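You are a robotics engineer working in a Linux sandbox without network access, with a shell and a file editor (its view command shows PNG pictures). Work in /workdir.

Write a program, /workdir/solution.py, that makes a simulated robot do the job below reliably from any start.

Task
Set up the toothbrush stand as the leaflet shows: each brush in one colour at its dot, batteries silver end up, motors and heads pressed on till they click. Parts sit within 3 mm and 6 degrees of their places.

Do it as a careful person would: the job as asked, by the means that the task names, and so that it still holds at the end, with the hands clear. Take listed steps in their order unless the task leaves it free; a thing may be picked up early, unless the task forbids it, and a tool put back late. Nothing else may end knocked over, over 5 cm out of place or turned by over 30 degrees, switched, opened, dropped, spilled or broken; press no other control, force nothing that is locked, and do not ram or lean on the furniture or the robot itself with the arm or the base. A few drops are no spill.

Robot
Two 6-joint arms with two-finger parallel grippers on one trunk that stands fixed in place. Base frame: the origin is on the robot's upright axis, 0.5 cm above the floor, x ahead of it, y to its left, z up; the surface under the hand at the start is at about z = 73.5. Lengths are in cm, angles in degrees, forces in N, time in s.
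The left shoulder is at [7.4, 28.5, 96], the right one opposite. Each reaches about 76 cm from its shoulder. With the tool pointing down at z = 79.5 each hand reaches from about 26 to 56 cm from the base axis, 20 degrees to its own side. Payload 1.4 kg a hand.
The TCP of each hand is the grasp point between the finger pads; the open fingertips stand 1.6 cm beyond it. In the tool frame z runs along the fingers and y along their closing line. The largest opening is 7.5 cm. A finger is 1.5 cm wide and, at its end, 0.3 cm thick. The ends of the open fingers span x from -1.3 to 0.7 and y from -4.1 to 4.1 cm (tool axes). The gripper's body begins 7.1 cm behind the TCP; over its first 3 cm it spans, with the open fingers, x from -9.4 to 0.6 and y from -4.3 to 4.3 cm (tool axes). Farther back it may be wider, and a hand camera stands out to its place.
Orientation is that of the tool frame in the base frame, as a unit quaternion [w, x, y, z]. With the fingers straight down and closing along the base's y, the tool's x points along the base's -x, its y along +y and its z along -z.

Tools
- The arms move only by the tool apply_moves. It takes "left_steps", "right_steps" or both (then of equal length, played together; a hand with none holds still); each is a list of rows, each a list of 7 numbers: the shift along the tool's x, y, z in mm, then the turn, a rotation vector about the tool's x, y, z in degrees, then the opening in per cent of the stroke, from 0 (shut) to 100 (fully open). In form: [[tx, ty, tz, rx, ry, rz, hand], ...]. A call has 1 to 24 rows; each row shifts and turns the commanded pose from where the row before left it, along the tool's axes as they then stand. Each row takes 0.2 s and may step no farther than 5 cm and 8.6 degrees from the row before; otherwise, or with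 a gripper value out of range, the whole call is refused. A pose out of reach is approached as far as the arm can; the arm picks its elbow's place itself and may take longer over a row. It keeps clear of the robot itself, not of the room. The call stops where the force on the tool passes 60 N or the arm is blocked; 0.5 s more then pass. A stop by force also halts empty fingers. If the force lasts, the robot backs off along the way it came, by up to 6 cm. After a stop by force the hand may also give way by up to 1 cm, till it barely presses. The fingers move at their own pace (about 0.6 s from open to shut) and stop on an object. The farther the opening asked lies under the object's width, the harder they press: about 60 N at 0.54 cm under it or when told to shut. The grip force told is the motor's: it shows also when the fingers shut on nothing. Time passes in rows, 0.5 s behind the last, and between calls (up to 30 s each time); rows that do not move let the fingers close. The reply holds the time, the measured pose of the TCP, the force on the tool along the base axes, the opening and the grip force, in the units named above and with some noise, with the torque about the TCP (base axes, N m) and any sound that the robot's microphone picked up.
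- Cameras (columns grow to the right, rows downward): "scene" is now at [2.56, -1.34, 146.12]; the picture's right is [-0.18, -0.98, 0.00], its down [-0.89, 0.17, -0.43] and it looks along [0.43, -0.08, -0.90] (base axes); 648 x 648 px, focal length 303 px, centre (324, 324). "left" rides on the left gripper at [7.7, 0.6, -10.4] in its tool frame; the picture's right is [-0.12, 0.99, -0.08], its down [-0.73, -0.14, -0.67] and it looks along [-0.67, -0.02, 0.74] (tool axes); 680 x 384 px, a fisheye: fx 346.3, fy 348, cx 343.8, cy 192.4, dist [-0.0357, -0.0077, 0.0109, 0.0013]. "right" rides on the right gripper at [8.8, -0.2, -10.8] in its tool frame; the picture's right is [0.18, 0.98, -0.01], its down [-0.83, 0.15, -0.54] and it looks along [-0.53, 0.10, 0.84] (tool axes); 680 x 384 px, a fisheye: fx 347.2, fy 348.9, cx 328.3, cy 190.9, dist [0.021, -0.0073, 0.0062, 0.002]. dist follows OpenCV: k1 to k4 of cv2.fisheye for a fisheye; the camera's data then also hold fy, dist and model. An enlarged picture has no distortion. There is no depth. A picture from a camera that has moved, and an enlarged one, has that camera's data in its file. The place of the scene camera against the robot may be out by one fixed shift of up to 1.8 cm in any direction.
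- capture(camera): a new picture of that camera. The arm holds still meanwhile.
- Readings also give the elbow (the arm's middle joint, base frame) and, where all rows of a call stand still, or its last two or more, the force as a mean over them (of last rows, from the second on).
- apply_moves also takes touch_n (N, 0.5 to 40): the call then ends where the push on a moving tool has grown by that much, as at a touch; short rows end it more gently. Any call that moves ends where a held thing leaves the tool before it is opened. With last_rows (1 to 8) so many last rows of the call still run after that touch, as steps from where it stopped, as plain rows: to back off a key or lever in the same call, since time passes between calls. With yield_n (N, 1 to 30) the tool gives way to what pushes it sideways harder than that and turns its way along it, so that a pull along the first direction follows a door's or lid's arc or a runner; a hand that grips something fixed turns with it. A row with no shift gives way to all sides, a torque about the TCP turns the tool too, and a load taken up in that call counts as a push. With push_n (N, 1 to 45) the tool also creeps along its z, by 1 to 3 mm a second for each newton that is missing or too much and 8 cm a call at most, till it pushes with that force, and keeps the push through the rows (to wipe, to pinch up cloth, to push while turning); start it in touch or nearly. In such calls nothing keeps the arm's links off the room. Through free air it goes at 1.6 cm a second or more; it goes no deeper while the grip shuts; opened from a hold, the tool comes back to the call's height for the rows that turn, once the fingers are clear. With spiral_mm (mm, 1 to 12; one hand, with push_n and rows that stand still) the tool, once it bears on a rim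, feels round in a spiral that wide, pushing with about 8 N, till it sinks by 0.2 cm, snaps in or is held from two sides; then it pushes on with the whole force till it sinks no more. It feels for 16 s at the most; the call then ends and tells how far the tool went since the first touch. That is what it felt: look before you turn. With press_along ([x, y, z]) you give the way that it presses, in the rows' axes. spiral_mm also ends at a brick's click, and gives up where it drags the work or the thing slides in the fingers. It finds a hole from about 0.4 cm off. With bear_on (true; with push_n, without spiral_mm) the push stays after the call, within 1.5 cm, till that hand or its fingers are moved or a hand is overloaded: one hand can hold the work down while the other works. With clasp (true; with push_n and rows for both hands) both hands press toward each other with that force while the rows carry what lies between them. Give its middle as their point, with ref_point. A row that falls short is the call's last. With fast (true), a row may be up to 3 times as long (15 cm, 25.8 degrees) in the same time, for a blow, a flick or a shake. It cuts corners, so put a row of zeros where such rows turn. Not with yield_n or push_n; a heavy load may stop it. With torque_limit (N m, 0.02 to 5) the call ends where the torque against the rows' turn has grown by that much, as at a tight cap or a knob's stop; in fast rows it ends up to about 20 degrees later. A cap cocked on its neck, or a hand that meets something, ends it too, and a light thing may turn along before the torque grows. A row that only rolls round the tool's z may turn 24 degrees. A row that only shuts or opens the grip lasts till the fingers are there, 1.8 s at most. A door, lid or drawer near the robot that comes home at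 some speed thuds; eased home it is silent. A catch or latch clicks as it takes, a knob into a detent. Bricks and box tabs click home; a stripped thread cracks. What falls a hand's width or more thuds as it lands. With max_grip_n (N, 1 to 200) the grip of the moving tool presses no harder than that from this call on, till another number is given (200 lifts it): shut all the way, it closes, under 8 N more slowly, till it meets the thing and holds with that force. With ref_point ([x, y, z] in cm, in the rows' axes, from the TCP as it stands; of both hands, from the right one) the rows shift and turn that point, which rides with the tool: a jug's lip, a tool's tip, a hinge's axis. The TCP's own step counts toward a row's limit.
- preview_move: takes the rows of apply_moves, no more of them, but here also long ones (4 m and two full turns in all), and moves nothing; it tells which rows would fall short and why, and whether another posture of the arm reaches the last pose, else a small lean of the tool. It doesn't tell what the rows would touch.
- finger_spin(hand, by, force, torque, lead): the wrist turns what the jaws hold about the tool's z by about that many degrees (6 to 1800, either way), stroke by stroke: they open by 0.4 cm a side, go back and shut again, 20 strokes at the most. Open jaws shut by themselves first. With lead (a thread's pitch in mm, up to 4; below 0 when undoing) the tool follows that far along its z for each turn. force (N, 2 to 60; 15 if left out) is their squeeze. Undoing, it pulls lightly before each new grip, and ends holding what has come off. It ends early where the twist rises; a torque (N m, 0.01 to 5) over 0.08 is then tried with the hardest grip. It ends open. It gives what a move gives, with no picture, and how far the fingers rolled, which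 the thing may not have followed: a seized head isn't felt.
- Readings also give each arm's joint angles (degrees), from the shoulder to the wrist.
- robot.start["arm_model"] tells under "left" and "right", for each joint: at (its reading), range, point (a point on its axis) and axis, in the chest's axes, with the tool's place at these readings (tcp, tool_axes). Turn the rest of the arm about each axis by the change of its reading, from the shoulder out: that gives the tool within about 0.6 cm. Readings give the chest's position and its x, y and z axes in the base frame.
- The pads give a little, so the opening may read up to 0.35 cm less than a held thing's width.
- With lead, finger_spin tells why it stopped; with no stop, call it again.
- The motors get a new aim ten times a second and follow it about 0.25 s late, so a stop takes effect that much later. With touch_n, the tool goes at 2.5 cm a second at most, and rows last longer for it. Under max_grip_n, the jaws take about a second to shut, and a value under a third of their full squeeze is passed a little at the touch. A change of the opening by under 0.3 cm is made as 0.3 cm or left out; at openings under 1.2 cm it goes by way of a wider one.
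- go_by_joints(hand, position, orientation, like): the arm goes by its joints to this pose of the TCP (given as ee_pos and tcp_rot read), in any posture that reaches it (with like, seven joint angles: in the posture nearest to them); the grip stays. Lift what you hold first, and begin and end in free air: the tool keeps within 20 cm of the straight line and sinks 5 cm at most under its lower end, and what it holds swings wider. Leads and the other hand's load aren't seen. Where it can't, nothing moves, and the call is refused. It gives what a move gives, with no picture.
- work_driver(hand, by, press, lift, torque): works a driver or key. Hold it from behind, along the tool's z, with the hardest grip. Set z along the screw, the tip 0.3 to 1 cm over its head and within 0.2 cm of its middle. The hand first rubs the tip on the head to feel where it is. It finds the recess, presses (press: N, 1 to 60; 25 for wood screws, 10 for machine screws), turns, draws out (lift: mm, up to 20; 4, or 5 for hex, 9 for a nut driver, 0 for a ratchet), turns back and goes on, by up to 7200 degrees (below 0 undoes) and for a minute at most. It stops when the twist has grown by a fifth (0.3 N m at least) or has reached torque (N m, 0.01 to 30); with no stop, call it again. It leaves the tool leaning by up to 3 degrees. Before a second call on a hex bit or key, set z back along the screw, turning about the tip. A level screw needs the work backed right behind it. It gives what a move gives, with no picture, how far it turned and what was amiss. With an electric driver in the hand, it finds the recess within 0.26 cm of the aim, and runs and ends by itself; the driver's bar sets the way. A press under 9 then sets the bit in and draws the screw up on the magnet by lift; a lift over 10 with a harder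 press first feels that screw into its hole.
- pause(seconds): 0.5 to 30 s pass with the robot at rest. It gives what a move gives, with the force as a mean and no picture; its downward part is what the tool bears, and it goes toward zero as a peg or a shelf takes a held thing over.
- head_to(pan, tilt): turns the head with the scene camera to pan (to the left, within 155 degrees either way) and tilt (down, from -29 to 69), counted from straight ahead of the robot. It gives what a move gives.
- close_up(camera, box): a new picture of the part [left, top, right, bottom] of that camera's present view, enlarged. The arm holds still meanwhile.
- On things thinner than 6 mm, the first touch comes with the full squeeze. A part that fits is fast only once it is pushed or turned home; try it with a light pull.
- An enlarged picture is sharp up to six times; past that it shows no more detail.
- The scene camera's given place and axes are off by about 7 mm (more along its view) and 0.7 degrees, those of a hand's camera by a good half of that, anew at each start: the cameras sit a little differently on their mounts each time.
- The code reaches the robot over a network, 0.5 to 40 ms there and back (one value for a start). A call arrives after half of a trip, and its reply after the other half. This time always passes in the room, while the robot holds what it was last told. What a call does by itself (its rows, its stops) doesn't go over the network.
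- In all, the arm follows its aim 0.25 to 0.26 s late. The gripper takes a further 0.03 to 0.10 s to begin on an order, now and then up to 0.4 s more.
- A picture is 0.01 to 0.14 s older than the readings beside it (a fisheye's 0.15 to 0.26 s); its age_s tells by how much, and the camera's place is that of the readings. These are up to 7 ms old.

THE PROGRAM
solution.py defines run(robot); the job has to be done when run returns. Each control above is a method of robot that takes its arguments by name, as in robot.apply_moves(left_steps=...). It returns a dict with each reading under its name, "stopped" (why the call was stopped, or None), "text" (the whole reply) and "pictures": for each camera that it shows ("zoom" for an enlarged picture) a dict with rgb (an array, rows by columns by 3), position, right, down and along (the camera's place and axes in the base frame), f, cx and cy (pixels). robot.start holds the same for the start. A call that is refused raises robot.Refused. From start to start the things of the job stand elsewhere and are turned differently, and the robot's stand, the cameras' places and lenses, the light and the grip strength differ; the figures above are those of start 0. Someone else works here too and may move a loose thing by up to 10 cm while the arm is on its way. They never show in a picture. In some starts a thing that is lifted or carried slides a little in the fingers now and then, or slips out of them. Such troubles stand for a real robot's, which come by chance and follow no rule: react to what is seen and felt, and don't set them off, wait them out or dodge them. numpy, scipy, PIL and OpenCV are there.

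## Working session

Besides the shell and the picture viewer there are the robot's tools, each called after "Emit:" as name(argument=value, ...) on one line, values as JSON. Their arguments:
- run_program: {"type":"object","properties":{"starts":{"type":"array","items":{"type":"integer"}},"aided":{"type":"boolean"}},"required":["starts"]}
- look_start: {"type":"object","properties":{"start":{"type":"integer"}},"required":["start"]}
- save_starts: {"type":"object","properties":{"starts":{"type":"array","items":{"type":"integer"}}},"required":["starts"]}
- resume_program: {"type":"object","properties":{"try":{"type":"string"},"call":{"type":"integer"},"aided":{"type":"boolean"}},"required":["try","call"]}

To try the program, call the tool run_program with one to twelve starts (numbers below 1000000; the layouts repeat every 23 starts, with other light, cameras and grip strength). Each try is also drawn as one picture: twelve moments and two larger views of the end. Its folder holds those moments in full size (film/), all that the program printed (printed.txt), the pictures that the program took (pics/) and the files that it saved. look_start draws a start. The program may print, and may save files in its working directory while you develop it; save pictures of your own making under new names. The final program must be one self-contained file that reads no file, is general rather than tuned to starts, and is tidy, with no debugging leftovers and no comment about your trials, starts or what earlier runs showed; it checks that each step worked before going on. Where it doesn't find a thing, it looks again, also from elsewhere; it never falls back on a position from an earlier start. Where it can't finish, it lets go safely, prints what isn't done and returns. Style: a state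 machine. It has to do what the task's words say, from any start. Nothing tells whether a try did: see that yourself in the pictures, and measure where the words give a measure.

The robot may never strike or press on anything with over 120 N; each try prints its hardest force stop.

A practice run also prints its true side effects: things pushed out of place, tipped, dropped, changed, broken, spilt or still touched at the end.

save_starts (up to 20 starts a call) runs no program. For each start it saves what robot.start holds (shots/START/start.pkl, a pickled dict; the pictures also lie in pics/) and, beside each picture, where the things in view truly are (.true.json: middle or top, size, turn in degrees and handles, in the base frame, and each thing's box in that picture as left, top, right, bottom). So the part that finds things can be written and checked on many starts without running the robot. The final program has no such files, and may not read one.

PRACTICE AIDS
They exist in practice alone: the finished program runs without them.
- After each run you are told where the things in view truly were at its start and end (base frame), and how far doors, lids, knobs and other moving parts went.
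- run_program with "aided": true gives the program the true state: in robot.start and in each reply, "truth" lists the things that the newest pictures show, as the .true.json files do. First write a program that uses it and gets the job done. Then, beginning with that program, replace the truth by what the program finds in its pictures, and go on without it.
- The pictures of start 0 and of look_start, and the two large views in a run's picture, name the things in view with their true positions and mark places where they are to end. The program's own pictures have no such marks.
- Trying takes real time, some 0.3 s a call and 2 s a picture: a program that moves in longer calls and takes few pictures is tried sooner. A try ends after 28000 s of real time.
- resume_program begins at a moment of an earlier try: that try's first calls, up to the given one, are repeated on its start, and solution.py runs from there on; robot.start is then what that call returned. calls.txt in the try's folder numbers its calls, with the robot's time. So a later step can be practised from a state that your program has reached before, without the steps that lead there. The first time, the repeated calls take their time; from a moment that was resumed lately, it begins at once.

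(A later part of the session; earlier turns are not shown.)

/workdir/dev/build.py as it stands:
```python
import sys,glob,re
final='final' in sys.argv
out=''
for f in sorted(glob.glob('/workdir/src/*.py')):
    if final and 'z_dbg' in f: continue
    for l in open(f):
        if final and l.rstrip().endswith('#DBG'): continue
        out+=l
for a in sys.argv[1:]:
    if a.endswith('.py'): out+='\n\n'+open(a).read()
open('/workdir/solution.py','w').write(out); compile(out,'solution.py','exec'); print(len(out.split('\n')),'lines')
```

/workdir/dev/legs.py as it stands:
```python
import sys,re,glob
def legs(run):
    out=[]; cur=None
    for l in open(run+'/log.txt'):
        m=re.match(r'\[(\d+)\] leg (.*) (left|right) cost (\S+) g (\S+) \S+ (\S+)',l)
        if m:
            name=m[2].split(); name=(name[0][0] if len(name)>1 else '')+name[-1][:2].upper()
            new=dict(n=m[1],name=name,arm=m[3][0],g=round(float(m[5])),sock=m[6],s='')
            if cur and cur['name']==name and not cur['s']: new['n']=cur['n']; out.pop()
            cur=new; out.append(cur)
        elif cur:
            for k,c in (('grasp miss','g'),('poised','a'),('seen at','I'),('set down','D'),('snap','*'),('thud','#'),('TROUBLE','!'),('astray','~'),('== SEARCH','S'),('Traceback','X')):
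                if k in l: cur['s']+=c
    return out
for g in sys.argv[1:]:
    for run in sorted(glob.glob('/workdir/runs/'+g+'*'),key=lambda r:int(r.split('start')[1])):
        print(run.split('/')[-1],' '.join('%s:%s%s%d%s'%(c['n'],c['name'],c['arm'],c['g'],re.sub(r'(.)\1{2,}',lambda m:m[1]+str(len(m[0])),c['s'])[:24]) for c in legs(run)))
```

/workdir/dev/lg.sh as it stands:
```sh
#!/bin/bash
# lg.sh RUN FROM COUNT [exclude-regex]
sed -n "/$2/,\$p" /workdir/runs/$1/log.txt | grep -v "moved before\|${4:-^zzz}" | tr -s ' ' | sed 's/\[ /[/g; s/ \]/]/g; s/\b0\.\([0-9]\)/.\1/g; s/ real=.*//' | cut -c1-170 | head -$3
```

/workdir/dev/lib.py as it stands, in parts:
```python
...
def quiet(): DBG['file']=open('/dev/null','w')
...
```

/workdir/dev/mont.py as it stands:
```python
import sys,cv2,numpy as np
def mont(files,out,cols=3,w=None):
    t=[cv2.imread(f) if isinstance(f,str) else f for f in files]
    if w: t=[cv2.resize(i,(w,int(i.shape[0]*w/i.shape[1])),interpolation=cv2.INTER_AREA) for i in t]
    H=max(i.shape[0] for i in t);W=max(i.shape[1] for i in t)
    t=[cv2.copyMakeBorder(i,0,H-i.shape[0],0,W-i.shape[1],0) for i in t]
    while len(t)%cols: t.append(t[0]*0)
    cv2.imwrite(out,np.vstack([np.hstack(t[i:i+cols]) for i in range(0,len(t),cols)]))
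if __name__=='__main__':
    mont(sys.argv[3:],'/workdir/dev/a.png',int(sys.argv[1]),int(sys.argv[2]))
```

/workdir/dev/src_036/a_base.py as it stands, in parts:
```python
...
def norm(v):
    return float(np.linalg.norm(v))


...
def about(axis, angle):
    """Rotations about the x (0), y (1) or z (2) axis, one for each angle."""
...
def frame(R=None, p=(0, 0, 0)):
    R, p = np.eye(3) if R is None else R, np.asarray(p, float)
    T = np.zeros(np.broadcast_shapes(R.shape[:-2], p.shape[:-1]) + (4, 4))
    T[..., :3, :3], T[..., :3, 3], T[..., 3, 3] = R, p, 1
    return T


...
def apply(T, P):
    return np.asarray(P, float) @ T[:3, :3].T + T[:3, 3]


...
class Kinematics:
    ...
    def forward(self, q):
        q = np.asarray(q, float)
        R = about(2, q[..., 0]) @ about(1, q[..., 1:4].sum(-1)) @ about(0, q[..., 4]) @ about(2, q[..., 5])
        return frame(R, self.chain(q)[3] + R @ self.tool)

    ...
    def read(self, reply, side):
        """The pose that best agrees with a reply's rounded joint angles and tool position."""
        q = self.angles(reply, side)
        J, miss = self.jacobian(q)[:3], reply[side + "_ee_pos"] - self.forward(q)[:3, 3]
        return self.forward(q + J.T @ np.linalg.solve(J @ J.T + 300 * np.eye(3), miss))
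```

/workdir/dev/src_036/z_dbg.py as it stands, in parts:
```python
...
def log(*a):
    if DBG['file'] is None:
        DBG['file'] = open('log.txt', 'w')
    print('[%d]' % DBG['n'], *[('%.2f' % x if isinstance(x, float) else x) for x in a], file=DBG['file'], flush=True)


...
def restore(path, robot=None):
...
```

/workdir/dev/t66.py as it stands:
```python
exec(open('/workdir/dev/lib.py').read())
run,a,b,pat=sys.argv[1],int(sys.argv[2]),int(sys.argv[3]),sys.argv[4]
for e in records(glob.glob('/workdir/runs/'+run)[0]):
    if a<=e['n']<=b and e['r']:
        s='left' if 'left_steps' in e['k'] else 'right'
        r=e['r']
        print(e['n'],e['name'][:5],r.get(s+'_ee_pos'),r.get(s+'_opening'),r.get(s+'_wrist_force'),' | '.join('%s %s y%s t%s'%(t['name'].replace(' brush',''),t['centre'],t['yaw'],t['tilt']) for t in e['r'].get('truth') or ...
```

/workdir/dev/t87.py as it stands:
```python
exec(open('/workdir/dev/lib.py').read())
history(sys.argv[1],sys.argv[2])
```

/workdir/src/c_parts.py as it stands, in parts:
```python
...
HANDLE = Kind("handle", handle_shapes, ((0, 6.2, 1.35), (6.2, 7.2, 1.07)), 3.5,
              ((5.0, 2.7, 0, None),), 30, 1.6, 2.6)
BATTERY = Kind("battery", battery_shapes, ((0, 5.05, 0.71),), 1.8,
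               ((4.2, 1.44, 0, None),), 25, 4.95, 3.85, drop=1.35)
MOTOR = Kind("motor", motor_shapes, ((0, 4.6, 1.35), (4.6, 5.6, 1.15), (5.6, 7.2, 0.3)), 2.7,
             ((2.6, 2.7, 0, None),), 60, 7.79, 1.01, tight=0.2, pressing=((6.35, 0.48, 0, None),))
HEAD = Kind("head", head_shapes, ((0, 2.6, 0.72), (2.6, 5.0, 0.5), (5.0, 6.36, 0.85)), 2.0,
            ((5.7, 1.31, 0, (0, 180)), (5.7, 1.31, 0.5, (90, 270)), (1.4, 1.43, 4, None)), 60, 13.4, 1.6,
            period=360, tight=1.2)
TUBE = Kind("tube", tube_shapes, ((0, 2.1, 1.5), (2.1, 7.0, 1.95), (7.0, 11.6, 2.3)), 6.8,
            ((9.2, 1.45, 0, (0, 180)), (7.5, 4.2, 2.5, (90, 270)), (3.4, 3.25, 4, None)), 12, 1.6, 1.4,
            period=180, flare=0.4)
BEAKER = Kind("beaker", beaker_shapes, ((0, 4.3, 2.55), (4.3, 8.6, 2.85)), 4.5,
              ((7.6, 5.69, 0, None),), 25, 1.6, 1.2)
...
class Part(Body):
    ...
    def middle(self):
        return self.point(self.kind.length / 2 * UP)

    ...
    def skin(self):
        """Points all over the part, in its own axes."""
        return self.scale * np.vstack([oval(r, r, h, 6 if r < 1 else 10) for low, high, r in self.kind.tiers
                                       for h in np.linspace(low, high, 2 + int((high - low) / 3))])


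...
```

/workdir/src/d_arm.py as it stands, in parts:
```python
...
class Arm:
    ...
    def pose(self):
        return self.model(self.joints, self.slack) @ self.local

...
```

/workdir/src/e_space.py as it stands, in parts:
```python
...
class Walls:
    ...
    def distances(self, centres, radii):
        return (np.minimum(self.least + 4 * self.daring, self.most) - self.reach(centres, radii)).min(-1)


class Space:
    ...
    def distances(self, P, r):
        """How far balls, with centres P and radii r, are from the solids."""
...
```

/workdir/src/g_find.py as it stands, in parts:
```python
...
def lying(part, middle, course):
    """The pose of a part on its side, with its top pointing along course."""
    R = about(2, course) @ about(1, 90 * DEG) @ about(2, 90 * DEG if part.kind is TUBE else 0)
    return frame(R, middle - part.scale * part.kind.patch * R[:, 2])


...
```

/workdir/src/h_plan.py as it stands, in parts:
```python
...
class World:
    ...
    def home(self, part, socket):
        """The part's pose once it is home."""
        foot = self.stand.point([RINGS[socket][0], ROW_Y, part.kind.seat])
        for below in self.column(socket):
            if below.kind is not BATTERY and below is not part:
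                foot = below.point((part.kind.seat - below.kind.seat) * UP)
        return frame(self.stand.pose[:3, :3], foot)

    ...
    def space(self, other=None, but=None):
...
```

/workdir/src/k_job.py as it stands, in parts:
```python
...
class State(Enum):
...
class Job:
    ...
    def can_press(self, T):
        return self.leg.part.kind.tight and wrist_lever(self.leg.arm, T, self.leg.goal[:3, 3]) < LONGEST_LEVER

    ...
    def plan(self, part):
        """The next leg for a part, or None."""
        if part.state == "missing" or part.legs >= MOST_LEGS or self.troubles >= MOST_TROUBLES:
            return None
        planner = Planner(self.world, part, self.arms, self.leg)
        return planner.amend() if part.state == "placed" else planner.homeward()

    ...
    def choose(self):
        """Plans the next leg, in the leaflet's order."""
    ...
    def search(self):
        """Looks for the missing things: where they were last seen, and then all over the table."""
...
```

```bash
cd /workdir && cat > dev/t98.py <<'E'
import os
os.environ['OMP_NUM_THREADS']=os.environ['OPENBLAS_NUM_THREADS']='1'
exec(open('/workdir/dev/lib.py').read())
quiet()
runs=sorted(r for r in glob.glob('/workdir/runs/03[3468]_*') if os.path.exists(r+'/ck'))
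def make(seed):
    rng=np.random.default_rng(seed); run=runs[seed%len(runs)]
    n=re.search(r'\[(\d+)\] == APPROACH',open(run+'/log.txt').read())[1]
    job=restore(run+'/ck/ck_%s.pkl'%n); w=job.world; job.leg=None
    for a in job.arms: a.reading=a.aim=a.kin.forward(a.rest)
    kinds={k.name:k for k in (HANDLE,BATTERY,MOTOR,HEAD,TUBE,BEAKER)}
    job.inspected=True
    ps=[p for p in w.parts if p.kind is not HEAD and p.state=='loose']
    spots=[p.middle[:2] for p in ps]
    for p in ps: p.state='missing'
    for p,i in zip(ps,rng.permutation(len(ps))):
        for k in range(200):
            xy=spots[i]+rng.normal(0,1+k*.05,2); yaw=rng.uniform(0,6.28)
            p.pose=lying(p,np.r_[xy,w.table+p.scale*p.kind.radius],yaw) if p.kind is MOTOR and rng.random()<.85 else frame(about(2,yaw),np.r_[xy,w.table])
            P=apply(p.pose,p.skin())
            if w.space().distances(P,np.zeros(len(P))).min()>2 and min(norm(xy-a.kin.base[:2]) for a in job.arms)<max(60,min(norm(spots[i]-a.kin.base[:2]) for a in job.arms)): break
        p.state='loose'; p.legs=0
    if rng.random()<.25: w.stand.pose=w.stand.pose@frame(about(2,math.pi))
    return run,job
if __name__=='__main__':
  for seed in range(*map(int,sys.argv[1:4])):
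    run,job=make(seed); w=job.world; out=[]; t=time.time()
    for p in w.parts: p.sought=9
    while True:
        s=job.choose()
        if s is State.CHOOSE: out.append('DARE'); continue
        if s is not State.APPROACH: break
        leg=job.leg; p=leg.part
        if leg.cost>20 or p.kind is TUBE and leg.width>2: out.append('%s:%.0f/w%.1f'%(p,leg.cost,leg.width))
        p.pose=leg.goal if leg.socket is None else w.home(p,leg.socket)
        if leg.socket is not None:
            p.socket=leg.socket
            if p.kind.tight and not job.can_press(leg.goal@leg.grasp):
                p.state='placed'; out.append('amend %s %s'%(p,bool(job.plan(p))))
            p.state='home'; w.walls.daring=0
    print(seed,run[-13:],'legs',sum(p.legs for p in w.parts),'LEFT' if any(p.state!='home' for p in w.parts) else 'ok',[(str(p),p.state,p.pose is not None and p.middle.round()) for p in w.parts if p.state!='home'][:3],out,'%.0fs'%(time.time()-t),flush=True)
E
(timeout 560 python3 dev/t98.py 0 200 2 > dev/mc0.txt 2>&1 &) ; timeout 560 python3 dev/t98.py 1 200 2 > dev/mc1.txt 2>&1; sleep 2; cat dev/mc0.txt dev/mc1.txt | cut -c1-230
```

```text
0 /033_start253 legs 16 ok [] [] 17s
2 /033_start391 legs 18 ok [] [] 26s
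4 s/033_start50 legs 18 ok [] [] 43s
6 /033_start575 legs 19 ok [] [] 37s
8 /034_start130 legs 19 ok [] [] 44s
10 /034_start134 legs 18 ok [] [] 30s
12 s/034_start45 legs 19 ok [] [] 67s
14 s/034_start81 legs 22 ok [] [] 103s
16 036_start1001 legs 19 ok [] ['DARE'] 54s
18 036_start1003 legs 19 ok [] [] 49s
20 036_start1005 legs 19 ok [] ['tube:7/w4.0'] 48s
22 036_start1007 legs 18 ok [] [] 26s
1 /033_start322 legs 19 ok [] [] 31s
3 s/033_start45 legs 20 ok [] [] 70s
5 s/033_start53 legs 16 ok [] [] 21s
7 s/033_start63 legs 18 ok [] ['tube:10/w4.0'] 23s
9 /034_start132 legs 19 ok [] [] 41s
11 /034_start136 legs 17 ok [] [] 19s
13 s/034_start68 legs 19 ok [] [] 62s
15 s/034_start91 legs 19 ok [] [] 51s
17 036_start1002 legs 19 ok [] [] 57s
19 036_start1004 legs 18 ok [] ['amend red motor True'] 40s
21 036_start1006 legs 16 ok [] ['amend red motor True'] 18s
23 036_start1008 legs 19 ok [] [] 33s
25 038_start1003 legs 22 ok [] [] 60s
27 038_start1009 legs 15 ok [] [] 12s
```

```bash
cd /workdir && python3 dev/build.py
```

```text
2984 lines
```

Emit:
run_program(starts=[1012,1015,1016,1017,1018,1019,1020,1021], aided=true)

```text
start 1012: the program ran to its end; ended at 1299 s after 943 calls; force stops 0; side effects: none; picture: runs/040_start1012/film.png
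truly, at the start (base frame, cm): toothbrush stand middle [34.9, -6.0, 75.6], turned -118.0 degrees; blue brush handle middle [47.5, 28.9, 77.1], turned 120.0 degrees; battery middle [38.3, -50.2, 76.0], turned -131.0 degrees; red brush handle middle [42.7, -8.7, 77.1], turned 112.0 degrees; battery middle [18.4, -17.0, 76.0], turned 155.0 degrees; green brush handle middle [52.9, 5.7, 77.1], turned -2.0 degrees; battery middle [47.4, -22.7, 76.0], turned 65.0 degrees; yellow rinsing beaker middle [21.6, -39.5, 77.8], turned -68.0 degrees; teal toothpaste tube middle [43.9, -16.6, 79.3], turned 63.0 degrees; blue brush motor middle [38.6, 14.8, 74.9], turned -135.0 degrees; blue brush head middle [46.2, -37.3, 77.5], turned -124.0 degrees; red brush motor middle [49.2, 15.0, 74.9], turned 119.0 degrees; red brush head middle [44.5, -41.7, 77.5], turned -100.0 degrees; green brush motor middle [54.8, 34.0, 74.9], turned -144.0 degrees; green brush head middle [40.9, -43.4, 77.5], turned -117.0 degrees; spares holder middle [42.3, -39.0, 74.6], turned -120.0 degrees
truly, at the end (base frame, cm): toothbrush stand middle [34.9, -6.0, 75.6], turned -118.0 degrees; blue brush handle middle [37.1, -2.2, 78.7], turned 66.0 degrees; battery middle [31.8, -12.1, 81.0], turned -80.0 degrees; red brush handle middle [34.4, -7.1, 78.7], turned 106.0 degrees; battery middle [37.1, -2.2, 81.0], turned 51.0 degrees; green brush handle middle [31.8, -12.1, 78.7], turned -39.0 degrees; yellow rinsing beaker middle [40.4, 3.7, 79.4], turned 53.0 degrees; teal toothpaste tube middle [29.2, -16.8, 80.9], turned 62.0 degrees; blue brush motor middle [37.1, -2.2, 84.9], turned -50.0 degrees; blue brush head middle [37.0, -2.1, 90.0], turned -118.0 degrees; red brush motor middle [34.4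, -7.1, 84.9], turned 40.0 degrees; red brush head middle [34.3, -7.1, 90.0], turned -120.0 degrees; green brush motor middle [31.8, -12.1, 84.9], turned 31.0 degrees; green brush head middle [31.7, -12.1, 90.0], turned -118.0 degrees; spares holder middle [42.3, -39.0, 74.6], turned -120.0 degrees
check: the battery isn't home yet
approach: the battery isn't where it was
The stand is set up.

start 1015: the program ran to its end; ended at 1476 s after 1043 calls; force stops 0; side effects: none; picture: runs/040_start1015/film.png
truly, at the start (base frame, cm): toothbrush stand middle [43.1, 7.9, 76.3], turned 98.0 degrees; blue brush handle middle [62.2, 18.9, 77.7], turned -138.0 degrees; battery middle [51.3, -18.3, 76.7], turned 121.0 degrees; red brush handle middle [46.6, -23.4, 77.7], turned -33.0 degrees; battery middle [68.5, 13.5, 76.7], turned 155.0 degrees; green brush handle middle [48.3, 55.0, 77.7], turned -25.0 degrees; battery middle [52.3, -21.6, 76.7], turned 125.0 degrees; yellow rinsing beaker middle [57.7, 5.6, 78.4], turned 37.0 degrees; teal toothpaste tube middle [41.1, 35.8, 79.9], turned -140.0 degrees; blue brush motor middle [57.2, 23.8, 75.5], turned 92.0 degrees; blue brush head middle [66.6, -16.3, 78.1], turned -49.0 degrees; red brush motor middle [53.0, 40.8, 75.5], turned 47.0 degrees; red brush head middle [62.4, -6.7, 78.1], turned -87.0 degrees; green brush motor middle [47.4, 49.3, 75.5], turned -2.0 degrees; green brush head middle [65.7, -11.2, 78.1], turned -73.0 degrees; spares holder middle [64.3, -12.5, 75.3], turned -63.0 degrees
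truly, at the end (base frame, cm): toothbrush stand middle [43.1, 7.9, 76.3], turned 98.0 degrees; blue brush handle middle [43.5, 3.5, 79.3], turned -164.0 degrees; red brush handle middle [42.7, 9.0, 79.3], turned 12.0 degrees; battery middle [42.7, 9.0, 81.6], turned 131.0 degrees; green brush handle middle [41.9, 14.6, 79.3], turned -89.0 degrees; yellow rinsing beaker middle [44.5, -3.0, 80.0], turned 57.0 degrees; teal toothpaste tube middle [41.1, 19.8, 81.5], turned -82.0 degrees; blue brush motor middle [43.5, 3.5, 85.4], turned 145.0 degrees; blue brush head middle [43.6, 3.5, 90.5], turned 97.0 degrees; red brush motor middle [42.7, 9.0, 85.4], turned 153.0 degrees; red brush head middle [42.8, 9.0, 90.5], turned 98.0 degrees; green brush motor middle [41.9, 14.6, 85.4], turned 139.0 degrees; green brush head middle [42.0, 14.6, 90.5], turned 98.0 degrees
truly, parts that move: bathroom door lever turns from 0 (shut) to 40 (open) degrees: -0 at the start, -0 to -0 on the way, -0 at the end
The stand is set up.

start 1016: the program ran to its end; ended at 1387 s after 984 calls; force stops 0; side effects: none; picture: runs/040_start1016/film.png
truly, at the start (base frame, cm): toothbrush stand middle [31.2, 13.1, 75.0], turned -99.0 degrees; blue brush handle middle [20.5, 41.9, 76.4], turned 134.0 degrees; battery middle [46.4, -5.6, 75.4], turned -179.0 degrees; red brush handle middle [42.2, 38.4, 76.4], turned -39.0 degrees; battery middle [51.9, -2.9, 75.4], turned 155.0 degrees; green brush handle middle [18.9, 35.8, 76.4], turned 157.0 degrees; battery middle [56.2, -13.3, 75.4], turned -108.0 degrees; yellow rinsing beaker middle [34.8, -9.0, 77.1], turned -114.0 degrees; teal toothpaste tube middle [31.7, -29.9, 78.5], turned -8.0 degrees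; blue brush motor middle [52.0, 47.9, 74.3], turned 29.0 degrees; blue brush head middle [46.8, -10.0, 76.8], turned -52.0 degrees; red brush motor middle [38.4, 52.7, 74.3], turned 156.0 degrees; red brush head middle [49.9, -13.7, 76.8], turned -81.0 degrees; green brush motor middle [38.6, 32.1, 74.3], turned 13.0 degrees; green brush head middle [51.5, -17.9, 76.8], turned -44.0 degrees; spares holder middle [46.1, -16.4, 74.1], turned -71.0 degrees
truly, at the end (base frame, cm): toothbrush stand middle [31.2, 13.2, 75.0], turned -99.0 degrees; blue brush handle middle [32.1, 17.3, 78.0], turned 128.0 degrees; red brush handle middle [31.3, 12.0, 78.0], turned -47.0 degrees; battery middle [31.2, 12.0, 80.1], turned 178.0 degrees; green brush handle middle [30.4, 6.7, 78.0], turned 37.0 degrees; yellow rinsing beaker middle [33.2, 23.6, 78.6], turned -35.0 degrees; teal toothpaste tube middle [29.7, 1.7, 80.0], turned 81.0 degrees; blue brush motor middle [32.1, 17.3, 83.8], turned -29.0 degrees; blue brush head middle [32.0, 17.3, 88.7], turned -97.0 degrees; red brush motor middle [31.3, 12.0, 83.8], turned -45.0 degrees; red brush head middle [31.1, 12.0, 88.7], turned -99.0 degrees; green brush motor middle [30.4, 6.7, 83.8], turned 158.0 degrees; green brush head middle [30.2, 6.7, 88.7], turned -99.0 degrees; spares holder middle [46.1, -16.4, 74.1], turned -71.0 degrees; toothbrush leaflet middle [66.6, 20.2, 87.2], turned -93.0 degrees
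The stand is set up.

start 1017: the program ran to its end; ended at 2241 s after 1480 calls; force stops 0; side effects: none; picture: runs/040_start1017/film.png
truly, at the start (base frame, cm): toothbrush stand middle [37.4, 15.4, 76.7], turned -79.0 degrees; blue brush handle middle [45.6, 31.4, 78.1], turned 75.0 degrees; battery middle [62.9, 4.5, 77.0], turned 29.0 degrees; red brush handle middle [42.8, 46.2, 78.1], turned 12.0 degrees; battery middle [55.0, -1.2, 77.0], turned -133.0 degrees; green brush handle middle [28.1, 43.5, 78.1], turned 129.0 degrees; battery middle [43.4, -5.6, 77.0], turned -119.0 degrees; yellow rinsing beaker middle [53.2, 11.5, 78.7], turned -47.0 degrees; teal toothpaste tube middle [76.7, -14.9, 80.1], turned -72.0 degrees; blue brush motor middle [39.5, 39.3, 76.0], turned -21.0 degrees; blue brush head middle [66.4, -11.1, 78.4], turned -61.0 degrees; red brush motor middle [58.9, 34.1, 76.0], turned 104.0 degrees; red brush head middle [62.0, -10.7, 78.4], turned -50.0 degrees; green brush motor middle [33.9, 50.4, 76.0], turned -36.0 degrees; green brush head middle [60.7, -3.8, 78.4], turned -63.0 degrees
truly, at the end (base frame, cm): toothbrush stand middle [37.4, 15.4, 76.7], turned -79.0 degrees; blue brush handle middle [36.8, 19.6, 79.5], turned 56.0 degrees; red brush handle middle [37.8, 14.3, 79.5], turned -8.0 degrees; green brush handle middle [38.8, 9.1, 79.5], turned 130.0 degrees; battery middle [37.8, 14.3, 81.7], turned -137.0 degrees; yellow rinsing beaker middle [35.7, 25.7, 80.2], turned 56.0 degrees; teal toothpaste tube middle [39.8, 4.2, 81.6], turned -76.0 degrees; blue brush motor middle [36.8, 19.6, 85.3], turned 148.0 degrees; blue brush head middle [36.7, 19.6, 90.1], turned -79.0 degrees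; red brush motor middle [25.1, 7.4, 75.9], turned 67.0 degrees; red brush head middle [22.3, 11.4, 75.4], turned 29.0 degrees; green brush motor middle [38.8, 9.1, 85.3], turned 149.0 degrees; green brush head middle [38.6, 9.1, 90.1], turned -79.0 degrees
truly, parts that move: bathroom door lever turns from 0 (shut) to 40 (open) degrees: -0 at the start, -0 to -0 on the way, -0 at the end
approach: the blue head isn't where it was
approach: the blue head isn't where it was
carry: the stand isn't where it was
approach: the blue head isn't where it was
approach: the blue head isn't where it was
approach: the blue head isn't where it was
approach: the blue head isn't where it was
approach: the blue head isn't where it was
approach: the blue head isn't where it was
approach: the blue head isn't where it was
approach: the blue head isn't where it was
check: the blue head isn't where it was
grasp: the fingers don't get around the red head
grasp: the fingers didn't get the red head
grasp: the fingers didn't get the red head
grasp: the fingers didn't get the red head
grasp: the fingers didn't get the red head
grasp: the fingers didn't get the red head
grasp: the fingers didn't get the red head
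grasp: the fingers didn't get the red head
grasp: the fingers didn't get the red head
grasp: the fingers didn't get the red head
grasp: the fingers didn't get the red head
grasp: the fingers didn't get the red head
grasp: the fingers didn't get the red head
grasp: the fingers didn't get the red head
grasp: the fingers didn't get the red head
grasp: the fingers didn't get the red head
Not done: red head

start 1018: the program ran to its end; ended at 1437 s after 992 calls; force stops 0; side effects: none; picture: runs/040_start1018/film.png
truly, at the start (base frame, cm): toothbrush stand middle [44.9, 0.6, 75.6], turned -89.0 degrees; blue brush handle middle [46.1, 38.4, 77.2], turned -179.0 degrees; battery middle [56.5, -9.5, 76.0], turned 152.0 degrees; red brush handle middle [31.0, 11.6, 77.2], turned 131.0 degrees; battery middle [33.7, -37.1, 76.0], turned 107.0 degrees; green brush handle middle [46.6, 18.9, 77.2], turned -134.0 degrees; battery middle [61.2, -15.6, 76.0], turned -111.0 degrees; yellow rinsing beaker middle [55.6, -0.2, 77.9], turned -4.0 degrees; teal toothpaste tube middle [45.0, -37.4, 79.4], turned -35.0 degrees; blue brush motor middle [60.2, 25.5, 74.8], turned -174.0 degrees; blue brush head middle [54.8, -29.5, 77.5], turned -99.0 degrees; red brush motor middle [45.0, 29.5, 74.8], turned -150.0 degrees; red brush head middle [54.5, -26.1, 77.5], turned -99.0 degrees; green brush motor middle [60.7, 37.0, 74.8], turned -102.0 degrees; green brush head middle [55.8, -32.2, 77.5], turned -95.0 degrees; spares holder middle [53.7, -29.8, 74.6], turned -84.0 degrees
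truly, at the end (base frame, cm): toothbrush stand middle [44.9, 0.6, 75.6], turned -89.0 degrees; blue brush handle middle [45.1, 5.2, 78.8], turned 144.0 degrees; red brush handle middle [45.2, -0.7, 78.8], turned 130.0 degrees; green brush handle middle [45.2, -6.5, 78.8], turned -145.0 degrees; yellow rinsing beaker middle [45.1, 12.0, 79.5], turned -31.0 degrees; teal toothpaste tube middle [45.4, -12.0, 81.1], turned 91.0 degrees; blue brush motor middle [45.1, 5.2, 85.2], turned -142.0 degrees; blue brush head middle [44.9, 5.2, 90.5], turned -90.0 degrees; red brush motor middle [45.2, -0.7, 85.2], turned 48.0 degrees; red brush head middle [45.1, -0.7, 90.5], turned -91.0 degrees; green brush motor middle [45.2, -6.5, 85.2], turned 119.0 degrees; green brush head middle [45.1, -6.5, 90.5], turned -90.0 degrees; spares holder middle [53.7, -29.8, 74.6], turned -84.0 degrees
carry: the stand isn't where it was
carry: the stand isn't where it was
carry: the stand isn't where it was
The stand is set up.

start 1019: the program ran to its end; ended at 1394 s after 984 calls; force stops 0; side effects: none; picture: runs/040_start1019/film.png
truly, at the start (base frame, cm): toothbrush stand middle [30.5, 5.4, 76.6], turned -85.0 degrees; blue brush handle middle [48.3, 40.5, 78.0], turned -43.0 degrees; battery middle [50.0, -9.4, 77.0], turned -9.0 degrees; red brush handle middle [40.9, 49.6, 78.0], turned 33.0 degrees; battery middle [32.7, -17.1, 77.0], turned 163.0 degrees; green brush handle middle [44.1, 7.4, 78.0], turned -143.0 degrees; battery middle [38.3, -23.1, 77.0], turned 172.0 degrees; yellow rinsing beaker middle [33.2, -26.2, 78.7], turned -136.0 degrees; teal toothpaste tube middle [42.9, 2.4, 80.1], turned 154.0 degrees; blue brush motor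 middle [33.4, 47.3, 75.9], turned 115.0 degrees; blue brush head middle [50.5, -19.0, 78.4], turned -70.0 degrees; red brush motor middle [19.6, 32.4, 75.9], turned -145.0 degrees; red brush head middle [50.4, -22.9, 78.4], turned -101.0 degrees; green brush motor middle [37.8, 28.4, 75.9], turned -128.0 degrees; green brush head middle [48.4, -16.9, 78.4], turned -75.0 degrees; toothbrush leaflet middle [61.3, 16.0, 88.3], turned -84.0 degrees
truly, at the end (base frame, cm): toothbrush stand middle [30.5, 5.4, 76.6], turned -85.0 degrees; blue brush handle middle [30.4, 9.7, 79.5], turned -68.0 degrees; red brush handle middle [30.8, 4.3, 79.5], turned 19.0 degrees; battery middle [31.2, -1.1, 81.7], turned 178.0 degrees; green brush handle middle [31.3, -1.1, 79.5], turned 133.0 degrees; battery middle [30.4, 9.8, 81.7], turned 172.0 degrees; yellow rinsing beaker middle [29.7, 16.1, 80.2], turned 43.0 degrees; teal toothpaste tube middle [31.8, -6.2, 81.6], turned 95.0 degrees; blue brush motor middle [30.4, 9.7, 85.4], turned 135.0 degrees; blue brush head middle [30.2, 9.7, 90.4], turned -86.0 degrees; red brush motor middle [30.8, 4.3, 85.4], turned -22.0 degrees; red brush head middle [30.7, 4.3, 90.4], turned -84.0 degrees; green brush motor middle [31.3, -1.1, 85.4], turned 7.0 degrees; green brush head middle [31.1, -1.1, 90.4], turned -85.0 degrees; spares holder middle [48.8, -20.9, 75.6], turned -75.0 degrees; toothbrush leaflet middle [61.3, 16.0, 88.3], turned -85.0 degrees
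The stand is set up.

start 1020: the program ran to its end; ended at 1535 s after 1095 calls; force stops 0; side effects: none; picture: runs/040_start1020/film.png
truly, at the start (base frame, cm): toothbrush stand middle [38.4, -2.0, 76.1], turned -90.0 degrees; blue brush handle middle [54.8, 11.2, 77.5], turned 77.0 degrees; battery middle [62.9, -10.0, 76.5], turned -19.0 degrees; red brush handle middle [40.0, 35.6, 77.5], turned 34.0 degrees; battery middle [50.3, -6.7, 76.5], turned 165.0 degrees; green brush handle middle [34.1, 24.8, 77.5], turned -114.0 degrees; battery middle [35.5, -22.6, 76.5], turned -86.0 degrees; yellow rinsing beaker middle [73.6, -31.6, 78.1], turned -157.0 degrees; teal toothpaste tube middle [57.4, -2.2, 79.6], turned 80.0 degrees; blue brush motor middle [50.0, 42.1, 75.3], turned -128.0 degrees; blue brush head middle [57.1, -26.7, 77.8], turned -98.0 degrees; red brush motor middle [47.8, 29.9, 75.3], turned 143.0 degrees; red brush head middle [60.1, -32.2, 77.8], turned -71.0 degrees; green brush motor middle [45.5, 18.2, 75.3], turned -119.0 degrees; green brush head middle [57.8, -23.7, 77.8], turned -95.0 degrees; spares holder middle [56.1, -27.3, 75.1], turned -86.0 degrees
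truly, at the end (base frame, cm): toothbrush stand middle [38.4, -2.0, 76.1], turned -90.0 degrees; blue brush handle middle [38.6, 2.3, 79.0], turned 60.0 degrees; red brush handle middle [38.6, -3.1, 79.0], turned 23.0 degrees; green brush handle middle [38.5, -8.5, 79.0], turned -114.0 degrees; yellow rinsing beaker middle [38.7, 8.7, 79.7], turned 172.0 degrees; teal toothpaste tube middle [38.6, -13.6, 81.1], turned 89.0 degrees; blue brush motor middle [38.6, 2.3, 84.9], turned 36.0 degrees; blue brush head middle [38.5, 2.3, 89.8], turned -90.0 degrees; red brush motor middle [38.6, -3.1, 84.9], turned 16.0 degrees; red brush head middle [38.4, -3.1, 89.8], turned -91.0 degrees; green brush motor middle [38.5, -8.5, 84.9], turned -55.0 degrees; green brush head middle [38.4, -8.5, 89.8], turned -92.0 degrees; spares holder middle [56.1, -27.3, 75.1], turned -85.0 degrees
carry: the tube isn't in the fingers as it should be
check: the tube isn't where it was
grasp: the fingers don't get around the tube
check: the tube isn't home yet
The stand is set up.

start 1021: the program ran to its end; ended at 1388 s after 947 calls; force stops 0; side effects: none; picture: runs/040_start1021/film.png
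truly, at the start (base frame, cm): toothbrush stand middle [31.2, 4.9, 75.6], turned -102.0 degrees; blue brush handle middle [52.3, 25.6, 77.0], turned 165.0 degrees; battery middle [50.2, -56.0, 76.0], turned 96.0 degrees; red brush handle middle [46.4, 21.5, 77.0], turned 29.0 degrees; battery middle [46.7, -21.2, 76.0], turned 17.0 degrees; green brush handle middle [46.4, 33.7, 77.0], turned 163.0 degrees; battery middle [60.9, -33.9, 76.0], turned 58.0 degrees; yellow rinsing beaker middle [20.5, -27.2, 77.7], turned 106.0 degrees; teal toothpaste tube middle [27.8, -16.9, 79.1], turned 159.0 degrees; blue brush motor middle [42.5, -0.6, 74.9], turned 28.0 degrees; blue brush head middle [39.2, -38.7, 77.4], turned -115.0 degrees; red brush motor middle [42.0, 14.4, 74.9], turned 82.0 degrees; red brush head middle [38.1, -43.0, 77.4], turned -122.0 degrees; green brush motor middle [48.2, 8.5, 74.9], turned 179.0 degrees; green brush head middle [35.6, -45.8, 77.4], turned -115.0 degrees; spares holder middle [35.0, -41.1, 74.7], turned -132.0 degrees
truly, at the end (base frame, cm): toothbrush stand middle [31.2, 4.9, 75.6], turned -102.0 degrees; blue brush handle middle [32.2, 9.0, 78.5], turned 122.0 degrees; battery middle [31.1, 3.8, 80.7], turned 178.0 degrees; red brush handle middle [31.1, 3.7, 78.5], turned 17.0 degrees; battery middle [30.0, -1.5, 80.7], turned 59.0 degrees; green brush handle middle [30.0, -1.5, 78.5], turned 170.0 degrees; yellow rinsing beaker middle [33.5, 15.2, 79.2], turned -47.0 degrees; teal toothpaste tube middle [29.0, -6.4, 80.6], turned -101.0 degrees; blue brush motor middle [32.2, 9.0, 84.3], turned -76.0 degrees; blue brush head middle [32.1, 9.0, 89.2], turned -102.0 degrees; red brush motor middle [31.1, 3.7, 84.3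], turned 24.0 degrees; red brush head middle [31.0, 3.8, 89.2], turned -102.0 degrees; green brush motor middle [30.0, -1.5, 84.3], turned -73.0 degrees; green brush head middle [29.9, -1.5, 89.2], turned -101.0 degrees; spares holder middle [35.0, -41.1, 74.7], turned -132.0 degrees
The stand is set up.
```

```bash
cd /workdir; python3 dev/legs.py 040_start1017 040_start1012 040_start1018 040_start1020 | cut -c1-900; python3 dev/t87.py 040_start1017 'blue brush head' | cut -c1-100 | head -24;  python3 dev/t87.py 040_start1017 'red brush motor' | cut -c1-100 | tail -6; python3 dev/t87.py 040_start1017 'red brush head' | cut -c1-100 | head -20
```

```text
040_start1017 70:bHAl10gaaI 110:rHAl10gaaI 152:gHAl10gaaII 197:BAl40g3a3I 268:BAl40ggaaI 309:BAl35gaaI 353:bMOl55gD 381:bMOl10gaaI* 427:rMOl55gD 460:rMOl10gaaI* 512:gMOl55gD 541:gMOl10gaaI* 589:bHEr45!S 606:bHEr45!S 620:rHEr35g!S 648:rHEr35D 664:rHEl15gaaI* 714:gHEr35ggaaI* 780:bHEr60!S 796:bHEr65!S 813:bHEr60!S 827:bHEr45!S 841:bHEr65!S 855:bHEr45!S 869:bHEr45!S 886:bHEr65!S 900:bHEr45gD!S 945:bHEl15ggaaI* 1006:TUr70ga3I 1058:BEl10ggaaI 1118:rHEl10g4! 1167:gHEl10gg 1204:rHEl10g! 1220:rHEl5g! 1235:rHEl5gg! 1253:rHEl25g! 1269:rHEl0g! 1286:rHEl5g! 1304:rHEl25g! 1319:rHEl10g! 1336:rHEl25g! 1350:rHEl15g! 1364:bHEl10g 1398:rHEl5g! 1412:rHEl10g! 1430:rHEl5g! 1446:rHEl0g! 1462:rHEl-15g!
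040_start1012 70:bHAl10gaaI 108:rHAr10ga3I 152:gHAl20gaaI 196:BAr10gaaI 237:BAr-30gaaI! 284:BAr10!S 304:BAr5gaaI 353:BAr70ga3I 406:bMOr-40gD 435:bMOr5gaaI* 484:rMOl-40gD 514:rMOl15ga3I* 572:gMOl-40ggD 618:gMOl20gaaI* 665:bHEr10gaaI* 722:rHEr10gaI* 771:gHEr10gaaI* 825:TUr40ga3I 868:BEr-5ga3I
040_start1018 69:bHAl10gaaI 111:rHAl10ga4I 160:gHAl20gaaI 203:BAr30ga3I 249:BAr30ggaaI 293:BAr25ga4I 350:bMOl-45gD 378:bMOl10gaaI* 432:rMOl-45gD 461:rMOl20gaaI* 517:gMOl55gD 553:gMOr10gaaI* 606:bHEr35g!S 637:bHEr35!S 657:bHEr35!S 675:bHEr35D 691:rHEr25gaaI* 746:gHEr20gaaI* 807:bHEl25gaaI* 861:TUr35ga4I 920:BEl35ga3I
040_start1020 67:bHAl15ggaaI 118:rHAl10gaI 156:gHAl15gaaI 200:BAr10gaI 239:BAr10gaI 280:BAr35ggaaI 339:bMOl-40gD 369:bMOl10gaaI* 428:rMOl-40ggD 461:rMOl10ga3I* 522:gMOl80gD 550:gMOr-40gD 580:gMOr10ga4Ia3I* 663:bHEr20gaaI* 723:rHEr20gaaI* 779:gHEr20ggaaI* 837:TUr45g!!S 897:BEr70ga4I 950:TUr70g4! 978:TUr65ga4I! 1047:TUr-5g
0 blue brush head [66.4, -11.1, 78.4] -61.0 0 [75.4, 81.4]
916 blue brush head [66.1, -11.1, 80.8] -61.0 1 [77.8, 83.8]
917 blue brush head [66.1, -11.1, 81.1] -61.0 1 [78.1, 84.1]
918 blue brush head [44.4, -4.9, 81.0] -46.0 2 [78.0, 84.0]
925 blue brush head [43.7, -4.8, 78.5] -45.0 1 [75.6, 81.5]
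926 blue brush head [44.4, -4.4, 77.7] -46.0 1 [74.7, 80.6]
968 blue brush head [44.5, -4.4, 80.0] -46.0 0 [77.0, 82.9]
969 blue brush head [44.4, -4.4, 80.0] -45.0 3 [77.0, 83.0]
970 blue brush head [36.7, 19.1, 94.4] -79.0 4 [91.4, 97.4]
978 blue brush head [37.0, 19.5, 92.5] -79.0 2 [89.5, 95.5]
980 blue brush head [36.6, 19.5, 92.5] -79.0 1 [89.5, 95.4]
986 blue brush head [36.8, 19.6, 92.5] -79.0 1 [89.5, 95.5]
989 blue brush head [36.6, 19.6, 91.3] -79.0 1 [88.3, 94.3]
992 blue brush head [36.9, 19.5, 91.3] -79.0 1 [88.3, 94.3]
994 blue brush head [36.9, 19.5, 91.1] -79.0 1 [88.1, 94.1]
995 blue brush head [36.7, 19.6, 90.7] -79.0 0 [87.7, 93.6]
999 blue brush head [36.6, 19.6, 90.5] -79.0 0 [87.6, 93.5]
1000 blue brush head [36.6, 19.6, 90.1] -79.0 1 [87.1, 93.1]
1377 blue brush head [36.8, 19.6, 90.2] -79.0 1 [87.2, 93.1]
1383 blue brush head [37.0, 19.6, 90.1] -79.0 2 [87.1, 93.1]
1394 blue brush head [37.2, 19.6, 90.1] -79.0 2 [87.1, 93.1]
1396 blue brush head [36.7, 19.6, 90.1] -79.0 0 [87.2, 93.1]
1143 red brush motor [35.5, 15.1, 85.5] 131.0 35 [81.8, 89.2]
1145 red brush motor [35.3, 15.1, 85.5] 129.0 38 [81.8, 89.2]
1159 red brush motor [35.5, 15.2, 85.6] 127.0 41 [81.9, 89.2]
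1161 red brush motor [35.5, 15.0, 85.6] 126.0 41 [81.9, 89.2]
1166 red brush motor [26.8, 8.8, 76.0] 43.0 92 [74.2, 77.7]
1167 red brush motor [25.1, 7.4, 75.9] 64.0 97 [74.0, 77.8]
0 red brush head [62.0, -10.7, 78.4] -50.0 0 [75.4, 81.4]
634 red brush head [61.8, -10.8, 80.5] -50.0 1 [77.5, 83.4]
636 red brush head [38.1, 14.5, 94.4] -80.0 2 [91.4, 97.4]
637 red brush head [38.1, 14.5, 93.8] -80.0 1 [90.8, 96.8]
640 red brush head [38.0, 14.4, 95.3] -80.0 1 [92.3, 98.3]
642 red brush head [25.9, -32.9, 94.8] -11.0 21 [91.8, 97.9]
651 red brush head [43.9, -5.4, 80.0] -46.0 2 [77.0, 83.0]
658 red brush head [44.0, -5.1, 78.7] -46.0 1 [75.8, 81.7]
659 red brush head [44.5, -4.8, 77.7] -46.0 0 [74.7, 80.6]
677 red brush head [44.4, -4.7, 79.4] -46.0 2 [76.4, 82.4]
678 red brush head [44.4, -4.7, 79.6] -46.0 2 [76.6, 82.6]
679 red brush head [37.7, 13.9, 94.4] -79.0 3 [91.4, 97.4]
680 red brush head [37.6, 14.0, 94.2] -79.0 3 [91.2, 97.2]
687 red brush head [37.9, 14.5, 92.3] -79.0 1 [89.3, 95.3]
692 red brush head [37.8, 14.3, 92.3] -79.0 1 [89.3, 95.3]
696 red brush head [37.6, 14.3, 91.3] -79.0 1 [88.3, 94.3]
699 red brush head [37.9, 14.4, 91.2] -79.0 1 [88.3, 94.2]
701 red brush head [37.7, 14.4, 91.1] -79.0 1 [88.1, 94.0]
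702 red brush head [37.6, 14.5, 90.6] -79.0 0 [87.7, 93.6]
708 red brush head [37.6, 14.5, 90.1] -79.0 0 [87.1, 93.1]
```

```bash
cd /workdir && dev/lg.sh 040_start1017 '== INSPECT' 75 | grep -vE "base|creep" | cut -c1-110 | sed -n '1,16p;22,66p'; python3 dev/t87.py 040_start1017 'red brush motor' | cut -c1-100 | awk '$1>720' | head; python3 dev/t87.py 040_start1017 'red brush head' | cut -c1-100 | awk '$1>720' | head -5
```

```text
[1099] == INSPECT beaker t=1700
[1103] REPLY None ['heard: pop']
[1105] stand right 485 680 [.05 -.28 .31 -.24 -.57 -.18] 
[1105] watch 1 1.00 .98 24.00
[1108] stand left 685 1064 [.26 .25 -.02 -.51 -.57 -.31] 
[1108] stand left 684 1064 [.26 .25 -.02 -.51 -.57 -.31] wide
[1108] stand left 687 1064 [.26 .25 -.03 -.51 -.58 -.31] wide
[1108] stand left 191 1103 [1.11 -5.59 .6 2.15 1.7 3.07] wide
[1108] stand left 281 1006 [-.33 5.14 -.41 -2.31 -.72 -.64] wide
[1108] watch 2 1.00 .99 24.00
[1109] stand right 499 1004 [-.09 -.14 -.1 .18 .28 -.03] 
[1109] stand right 526 1002 [-.08 -.13 -.09 .16 .31 -.02] wide
[1109] stand right 508 1000 [-.08 -.15 -.09 .17 .29 0.] wide
[1110] stand left 882 1457 [.55 -.17 -.26 -.18 .39 -.77] 
[1110] check blue head [.96] [0. .01 -.01 .4 .56 -.49] True
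[1111] stand right 1006 1321 [.2 .13 -.04 -.28 -.2 .25] 
[1114] stand left 691 1184 [-.02 .01 .1 .12 .21 .02] wide
[1114] check green head [.82 .78] [0. 0. -.03 .09 0. -.09] True
[1115] stand right 893 1172 [-.02 .04 -.02 .12 -.01 -.13] 
[1116] stand left 875 1459 [-.01 -.03 -.07 -.14 -.15 .04] 
[1116] stand left 872 1459 [-.01 -.03 -.07 -.14 -.15 .04] wide
[1116] stand left 873 1458 [-.01 -.03 -.07 -.14 -.15 .04] wide
[1116] check tube [.89 .86] [.05 -.02 .02 -.42 -.17 3.39] False
[1117] stand right 382 411 [.05 .06 .02 -.23 .03 .01] 
[1118] stand left 633 965 [0. .01 -0. -.01 .01 -.03] 
[1118] check beaker [.81 .77] [.07 -.13 -.16 -.94 -.88 .71] False
[1118] == CHOOSE beaker t=1718
[1118] leg red head left cost .66 g 10.00 .30 skew .00 1 [37.36 14.87 87.15]
[1118] == APPROACH red head t=1718
[1118] tight route 2 2 [3.45 .65] [17, 12]
[1123] stand left 551 844 [.08 -.11 .21 .23 .01 -.06] 
[1123] stand left 548 844 [.08 -.11 .21 .23 .01 -.06] wide
[1123] stand left 548 844 [.08 -.11 .21 .24 .01 -.06] wide
[1123] stand left 257 697 [1.25 -5.19 .52 1.49 .59 .05] wide
[1123] stand left 400 971 [-.98 5.2 .22 .15 -.03 -.03] wide
[1123] == GRASP red head t=1738
[1132] poise 7 [3, 4] [-1.25 .58] 1.91 fold 80.90
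[1133] dipped [-2.24 .86 1.25] 3.03 [1.4 -.09 2.6]
[1134] dipped [-3.83 1.33 .04] 2.32 [3.09 -.31 4.1]
[1135] stand left 417 940 [.28 -.01 .14 -.32 .97 -.4] 
[1135] stand left 574 973 [-.07 -.08 .09 -.22 .22 -.41] wide
[1135] stand left 524 964 [-.05 -.06 -.15 -.94 .05 -.51] wide
[1135] grasp miss [-2.07 3.63 -.4] gap 4.42
[1143] poise 7 [3, 4] [-4.04 2.08] .38 fold 80.37
[1144] dipped [-4.12 2.11 .36] 1.68 [.04 .06 .23]
[1145] dipped [-4.5 2.31 .04] 1.59 [.83 .03 .89]
[1146] stand left 513 793 [.09 .06 .01 .33 -.19 .11] 
[1146] grasp miss [-3.33 3.64 -.76] gap 4.42
[1154] poise 7 [3, 4] [-4.43 2.3] -.00 fold 80.42
[1155] stand left 531 851 [-.03 -.15 -.1 -.05 .31 -.21] 
[1155] grasp miss [-3.11 3.85 -.92] gap 4.42
[1163] poise 7 [3, 4] [-4.34 2.29] -.10 fold 80.42
[1164] stand left 505 796 [.01 -0. .01 -.05 -.13 -0.] 
[1164] grasp miss [-3.18 3.61 -.82] gap 4.42
[1164] TROUBLE the fingers don't get around the red head
[1164] == RECOVER red head t=1780
[1167] == CHOOSE red head t=1785
[1167] leg green head left cost .48 g 10.00 .30 skew .00 2 [38.38 9.65 87.15]
[1167] == APPROACH green head t=1785
[1170] stand left 458 680 [-.06 .2 -.07 -.26 -.15 .42] 
1103 red brush motor [36.8, 14.3, 85.7] 139.0 18 [82.0, 89.4]
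1124 red brush motor [36.3, 14.1, 85.7] 139.0 22 [81.9, 89.4]
1128 red brush motor [36.4, 14.3, 85.7] 139.0 21 [81.9, 89.4]
1131 red brush motor [36.6, 14.4, 85.7] 139.0 20 [81.9, 89.4]
1133 red brush motor [36.1, 14.5, 85.6] 138.0 24 [81.9, 89.4]
1134 red brush motor [35.5, 14.7, 85.4] 135.0 34 [81.7, 89.2]
1139 red brush motor [35.5, 14.9, 85.5] 133.0 35 [81.7, 89.2]
1143 red brush motor [35.5, 15.1, 85.5] 131.0 35 [81.8, 89.2]
1145 red brush motor [35.3, 15.1, 85.5] 129.0 38 [81.8, 89.2]
1159 red brush motor [35.5, 15.2, 85.6] 127.0 41 [81.9, 89.2]
1103 red brush head [35.2, 14.3, 90.2] -100.0 18 [87.1, 93.3]
1124 red brush head [34.3, 14.0, 90.0] -97.0 25 [86.9, 93.1]
1128 red brush head [34.4, 14.3, 90.1] -97.0 24 [87.0, 93.1]
1130 red brush head [34.6, 14.4, 90.1] -98.0 23 [87.0, 93.2]
1133 red brush head [33.8, 14.6, 89.9] -97.0 28 [86.9, 92.9]
```

```bash
cd /workdir && grep -E "loose blue head|census blue head" runs/040_start1017/log.txt | cut -c1-100 | head -14; dev/lg.sh 040_start1017 '^\[63[0-9]\] == CARRY' 9 | cut -c1-100;  grep -B7 "TROUBLE" runs/040_start1018/log.txt | cut -c1-100 | grep -E "stand|TROU"
```

```text
[70] census blue head 2.47 [ 66.66 -10.11  78.41] True True
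[595] loose blue head 0.00 0.33 [ -0.1   -0.3   -0.05  -0.     0.   -72.09]
[606] census blue head 0.38 [66.74 -9.71 78.42] True True
[609] loose blue head 0.00 0.03 [  3.49  -0.98  -0.     0.02   0.   104.1 ]
[620] census blue head 0.63 [ 66.59 -10.07  78.41] True True
[785] loose blue head 0.00 0.56 [ -0.2    0.44  -0.1   -0.    -0.01 -91.11]
[796] census blue head 0.75 [ 66.64 -10.07  78.4 ] True True
[799] loose blue head 0.00 0.84 [-0.15 -0.13 -0.08 -0.01  0.   81.03]
[802] loose blue head 0.00 0.71 [ -1.24   1.89   0.09  -0.03  -0.   114.66]
[813] census blue head 0.90 [ 66.58 -10.05  78.4 ] True True
[816] loose blue head 0.00 0.70 [ -0.01  -0.15  -0.16   0.03  -0.   -24.53]
[827] census blue head 0.91 [ 66.54 -10.05  78.4 ] True True
[830] loose blue head 0.00 0.55 [ 0.1  -0.2  -0.16  0.    0.02 74.6 ]
[841] census blue head 0.80 [ 66.62 -10.08  78.41] True True
[635] == CARRY red head t=916
[638] stand right 16 26 [-.14 -.05 .41 .75 -.19 -.28] 
[638] TROUBLE the stand isn't where it was
[638] == RECOVER red head t=922
[641] == CHOOSE red head t=926
[641] == SEARCH red head t=926
[641] tight route 2 2 [3.45 .65] [17, 12]
[648] refind 63.00 [36.98 15.48 73.55]
[648] == CHOOSE red head t=938
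[627] stand right 0 0 [0. 0. 0. 0. 0. 0.] 
[627] TROUBLE the stand isn't where it was
[643] stand right 0 0 [0. 0. 0. 0. 0. 0.] 
[643] TROUBLE the stand isn't where it was
[662] stand right 0 0 [0. 0. 0. 0. 0. 0.] 
[662] TROUBLE the stand isn't where it was
```

```bash
cd /workdir && python3 dev/mont.py 4 390 runs/040_start1017/ov/{595,609,785,816,638}.jpg runs/040_start1018/ov/{627,643,662}.jpg; python3 dev/t66.py 040_start1017 1097 1104 'red.*(motor|head)' | cut -c1-220; sed -n 1098,1105p runs/040_start1017/calls.txt
```

```text
1097 apply [35.61, 25.12, 90.23] 6.85 [0.6, 0.3, -2.7] red motor [37.8, 14.4, 85.3] y162.0 t0 | red head [37.7, 14.4, 90.1] y-79.0 t0
1098 close None None None red motor [37.8, 14.4, 85.3] y162.0 t0 | red head [37.7, 14.4, 90.1] y-79.0 t0
1099 close None None None red motor [37.8, 14.4, 85.3] y162.0 t0 | red head [37.7, 14.4, 90.1] y-79.0 t0
1100 apply [27.33, 31.15, 97.5] 6.85 [4.0, -0.6, 2.4] red motor [37.8, 14.4, 85.3] y162.0 t0 | red head [37.7, 14.4, 90.1] y-79.0 t0
1101 apply [27.29, 31.11, 97.51] 6.85 [2.9, -0.7, 0.8] red motor [37.8, 14.4, 85.3] y162.0 t0 | red head [37.7, 14.4, 90.1] y-79.0 t0
1102 go_by [47.62, 11.96, 86.83] 5.49 [-8.0, -6.3, 0.1] red motor [37.8, 14.4, 85.3] y162.0 t0 | red head [37.7, 14.4, 90.1] y-79.0 t0
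1103 apply [24.59, 13.2, 93.79] 5.49 [0.3, 1.0, 2.4] red motor [36.8, 14.3, 85.7] y139.0 t18 | red head [35.2, 14.3, 90.2] y-100.0 t18
1104 go_by [24.6, 13.25, 93.67] 5.49 [0.2, 1.2, 3.0] red motor [36.8, 14.3, 85.7] y139.0 t18 | red head [35.2, 14.3, 90.2] y-100.0 t18
1098 1700.2 s close_up
1099 1700.5 s close_up
1100 1706.4 s apply_moves
1101 1707.8 s apply_moves
1102 1708.5 s go_by_joints
1103 1712.2 s apply_moves
1104 1712.9 s go_by_joints
1105 1712.9 s close_up
```

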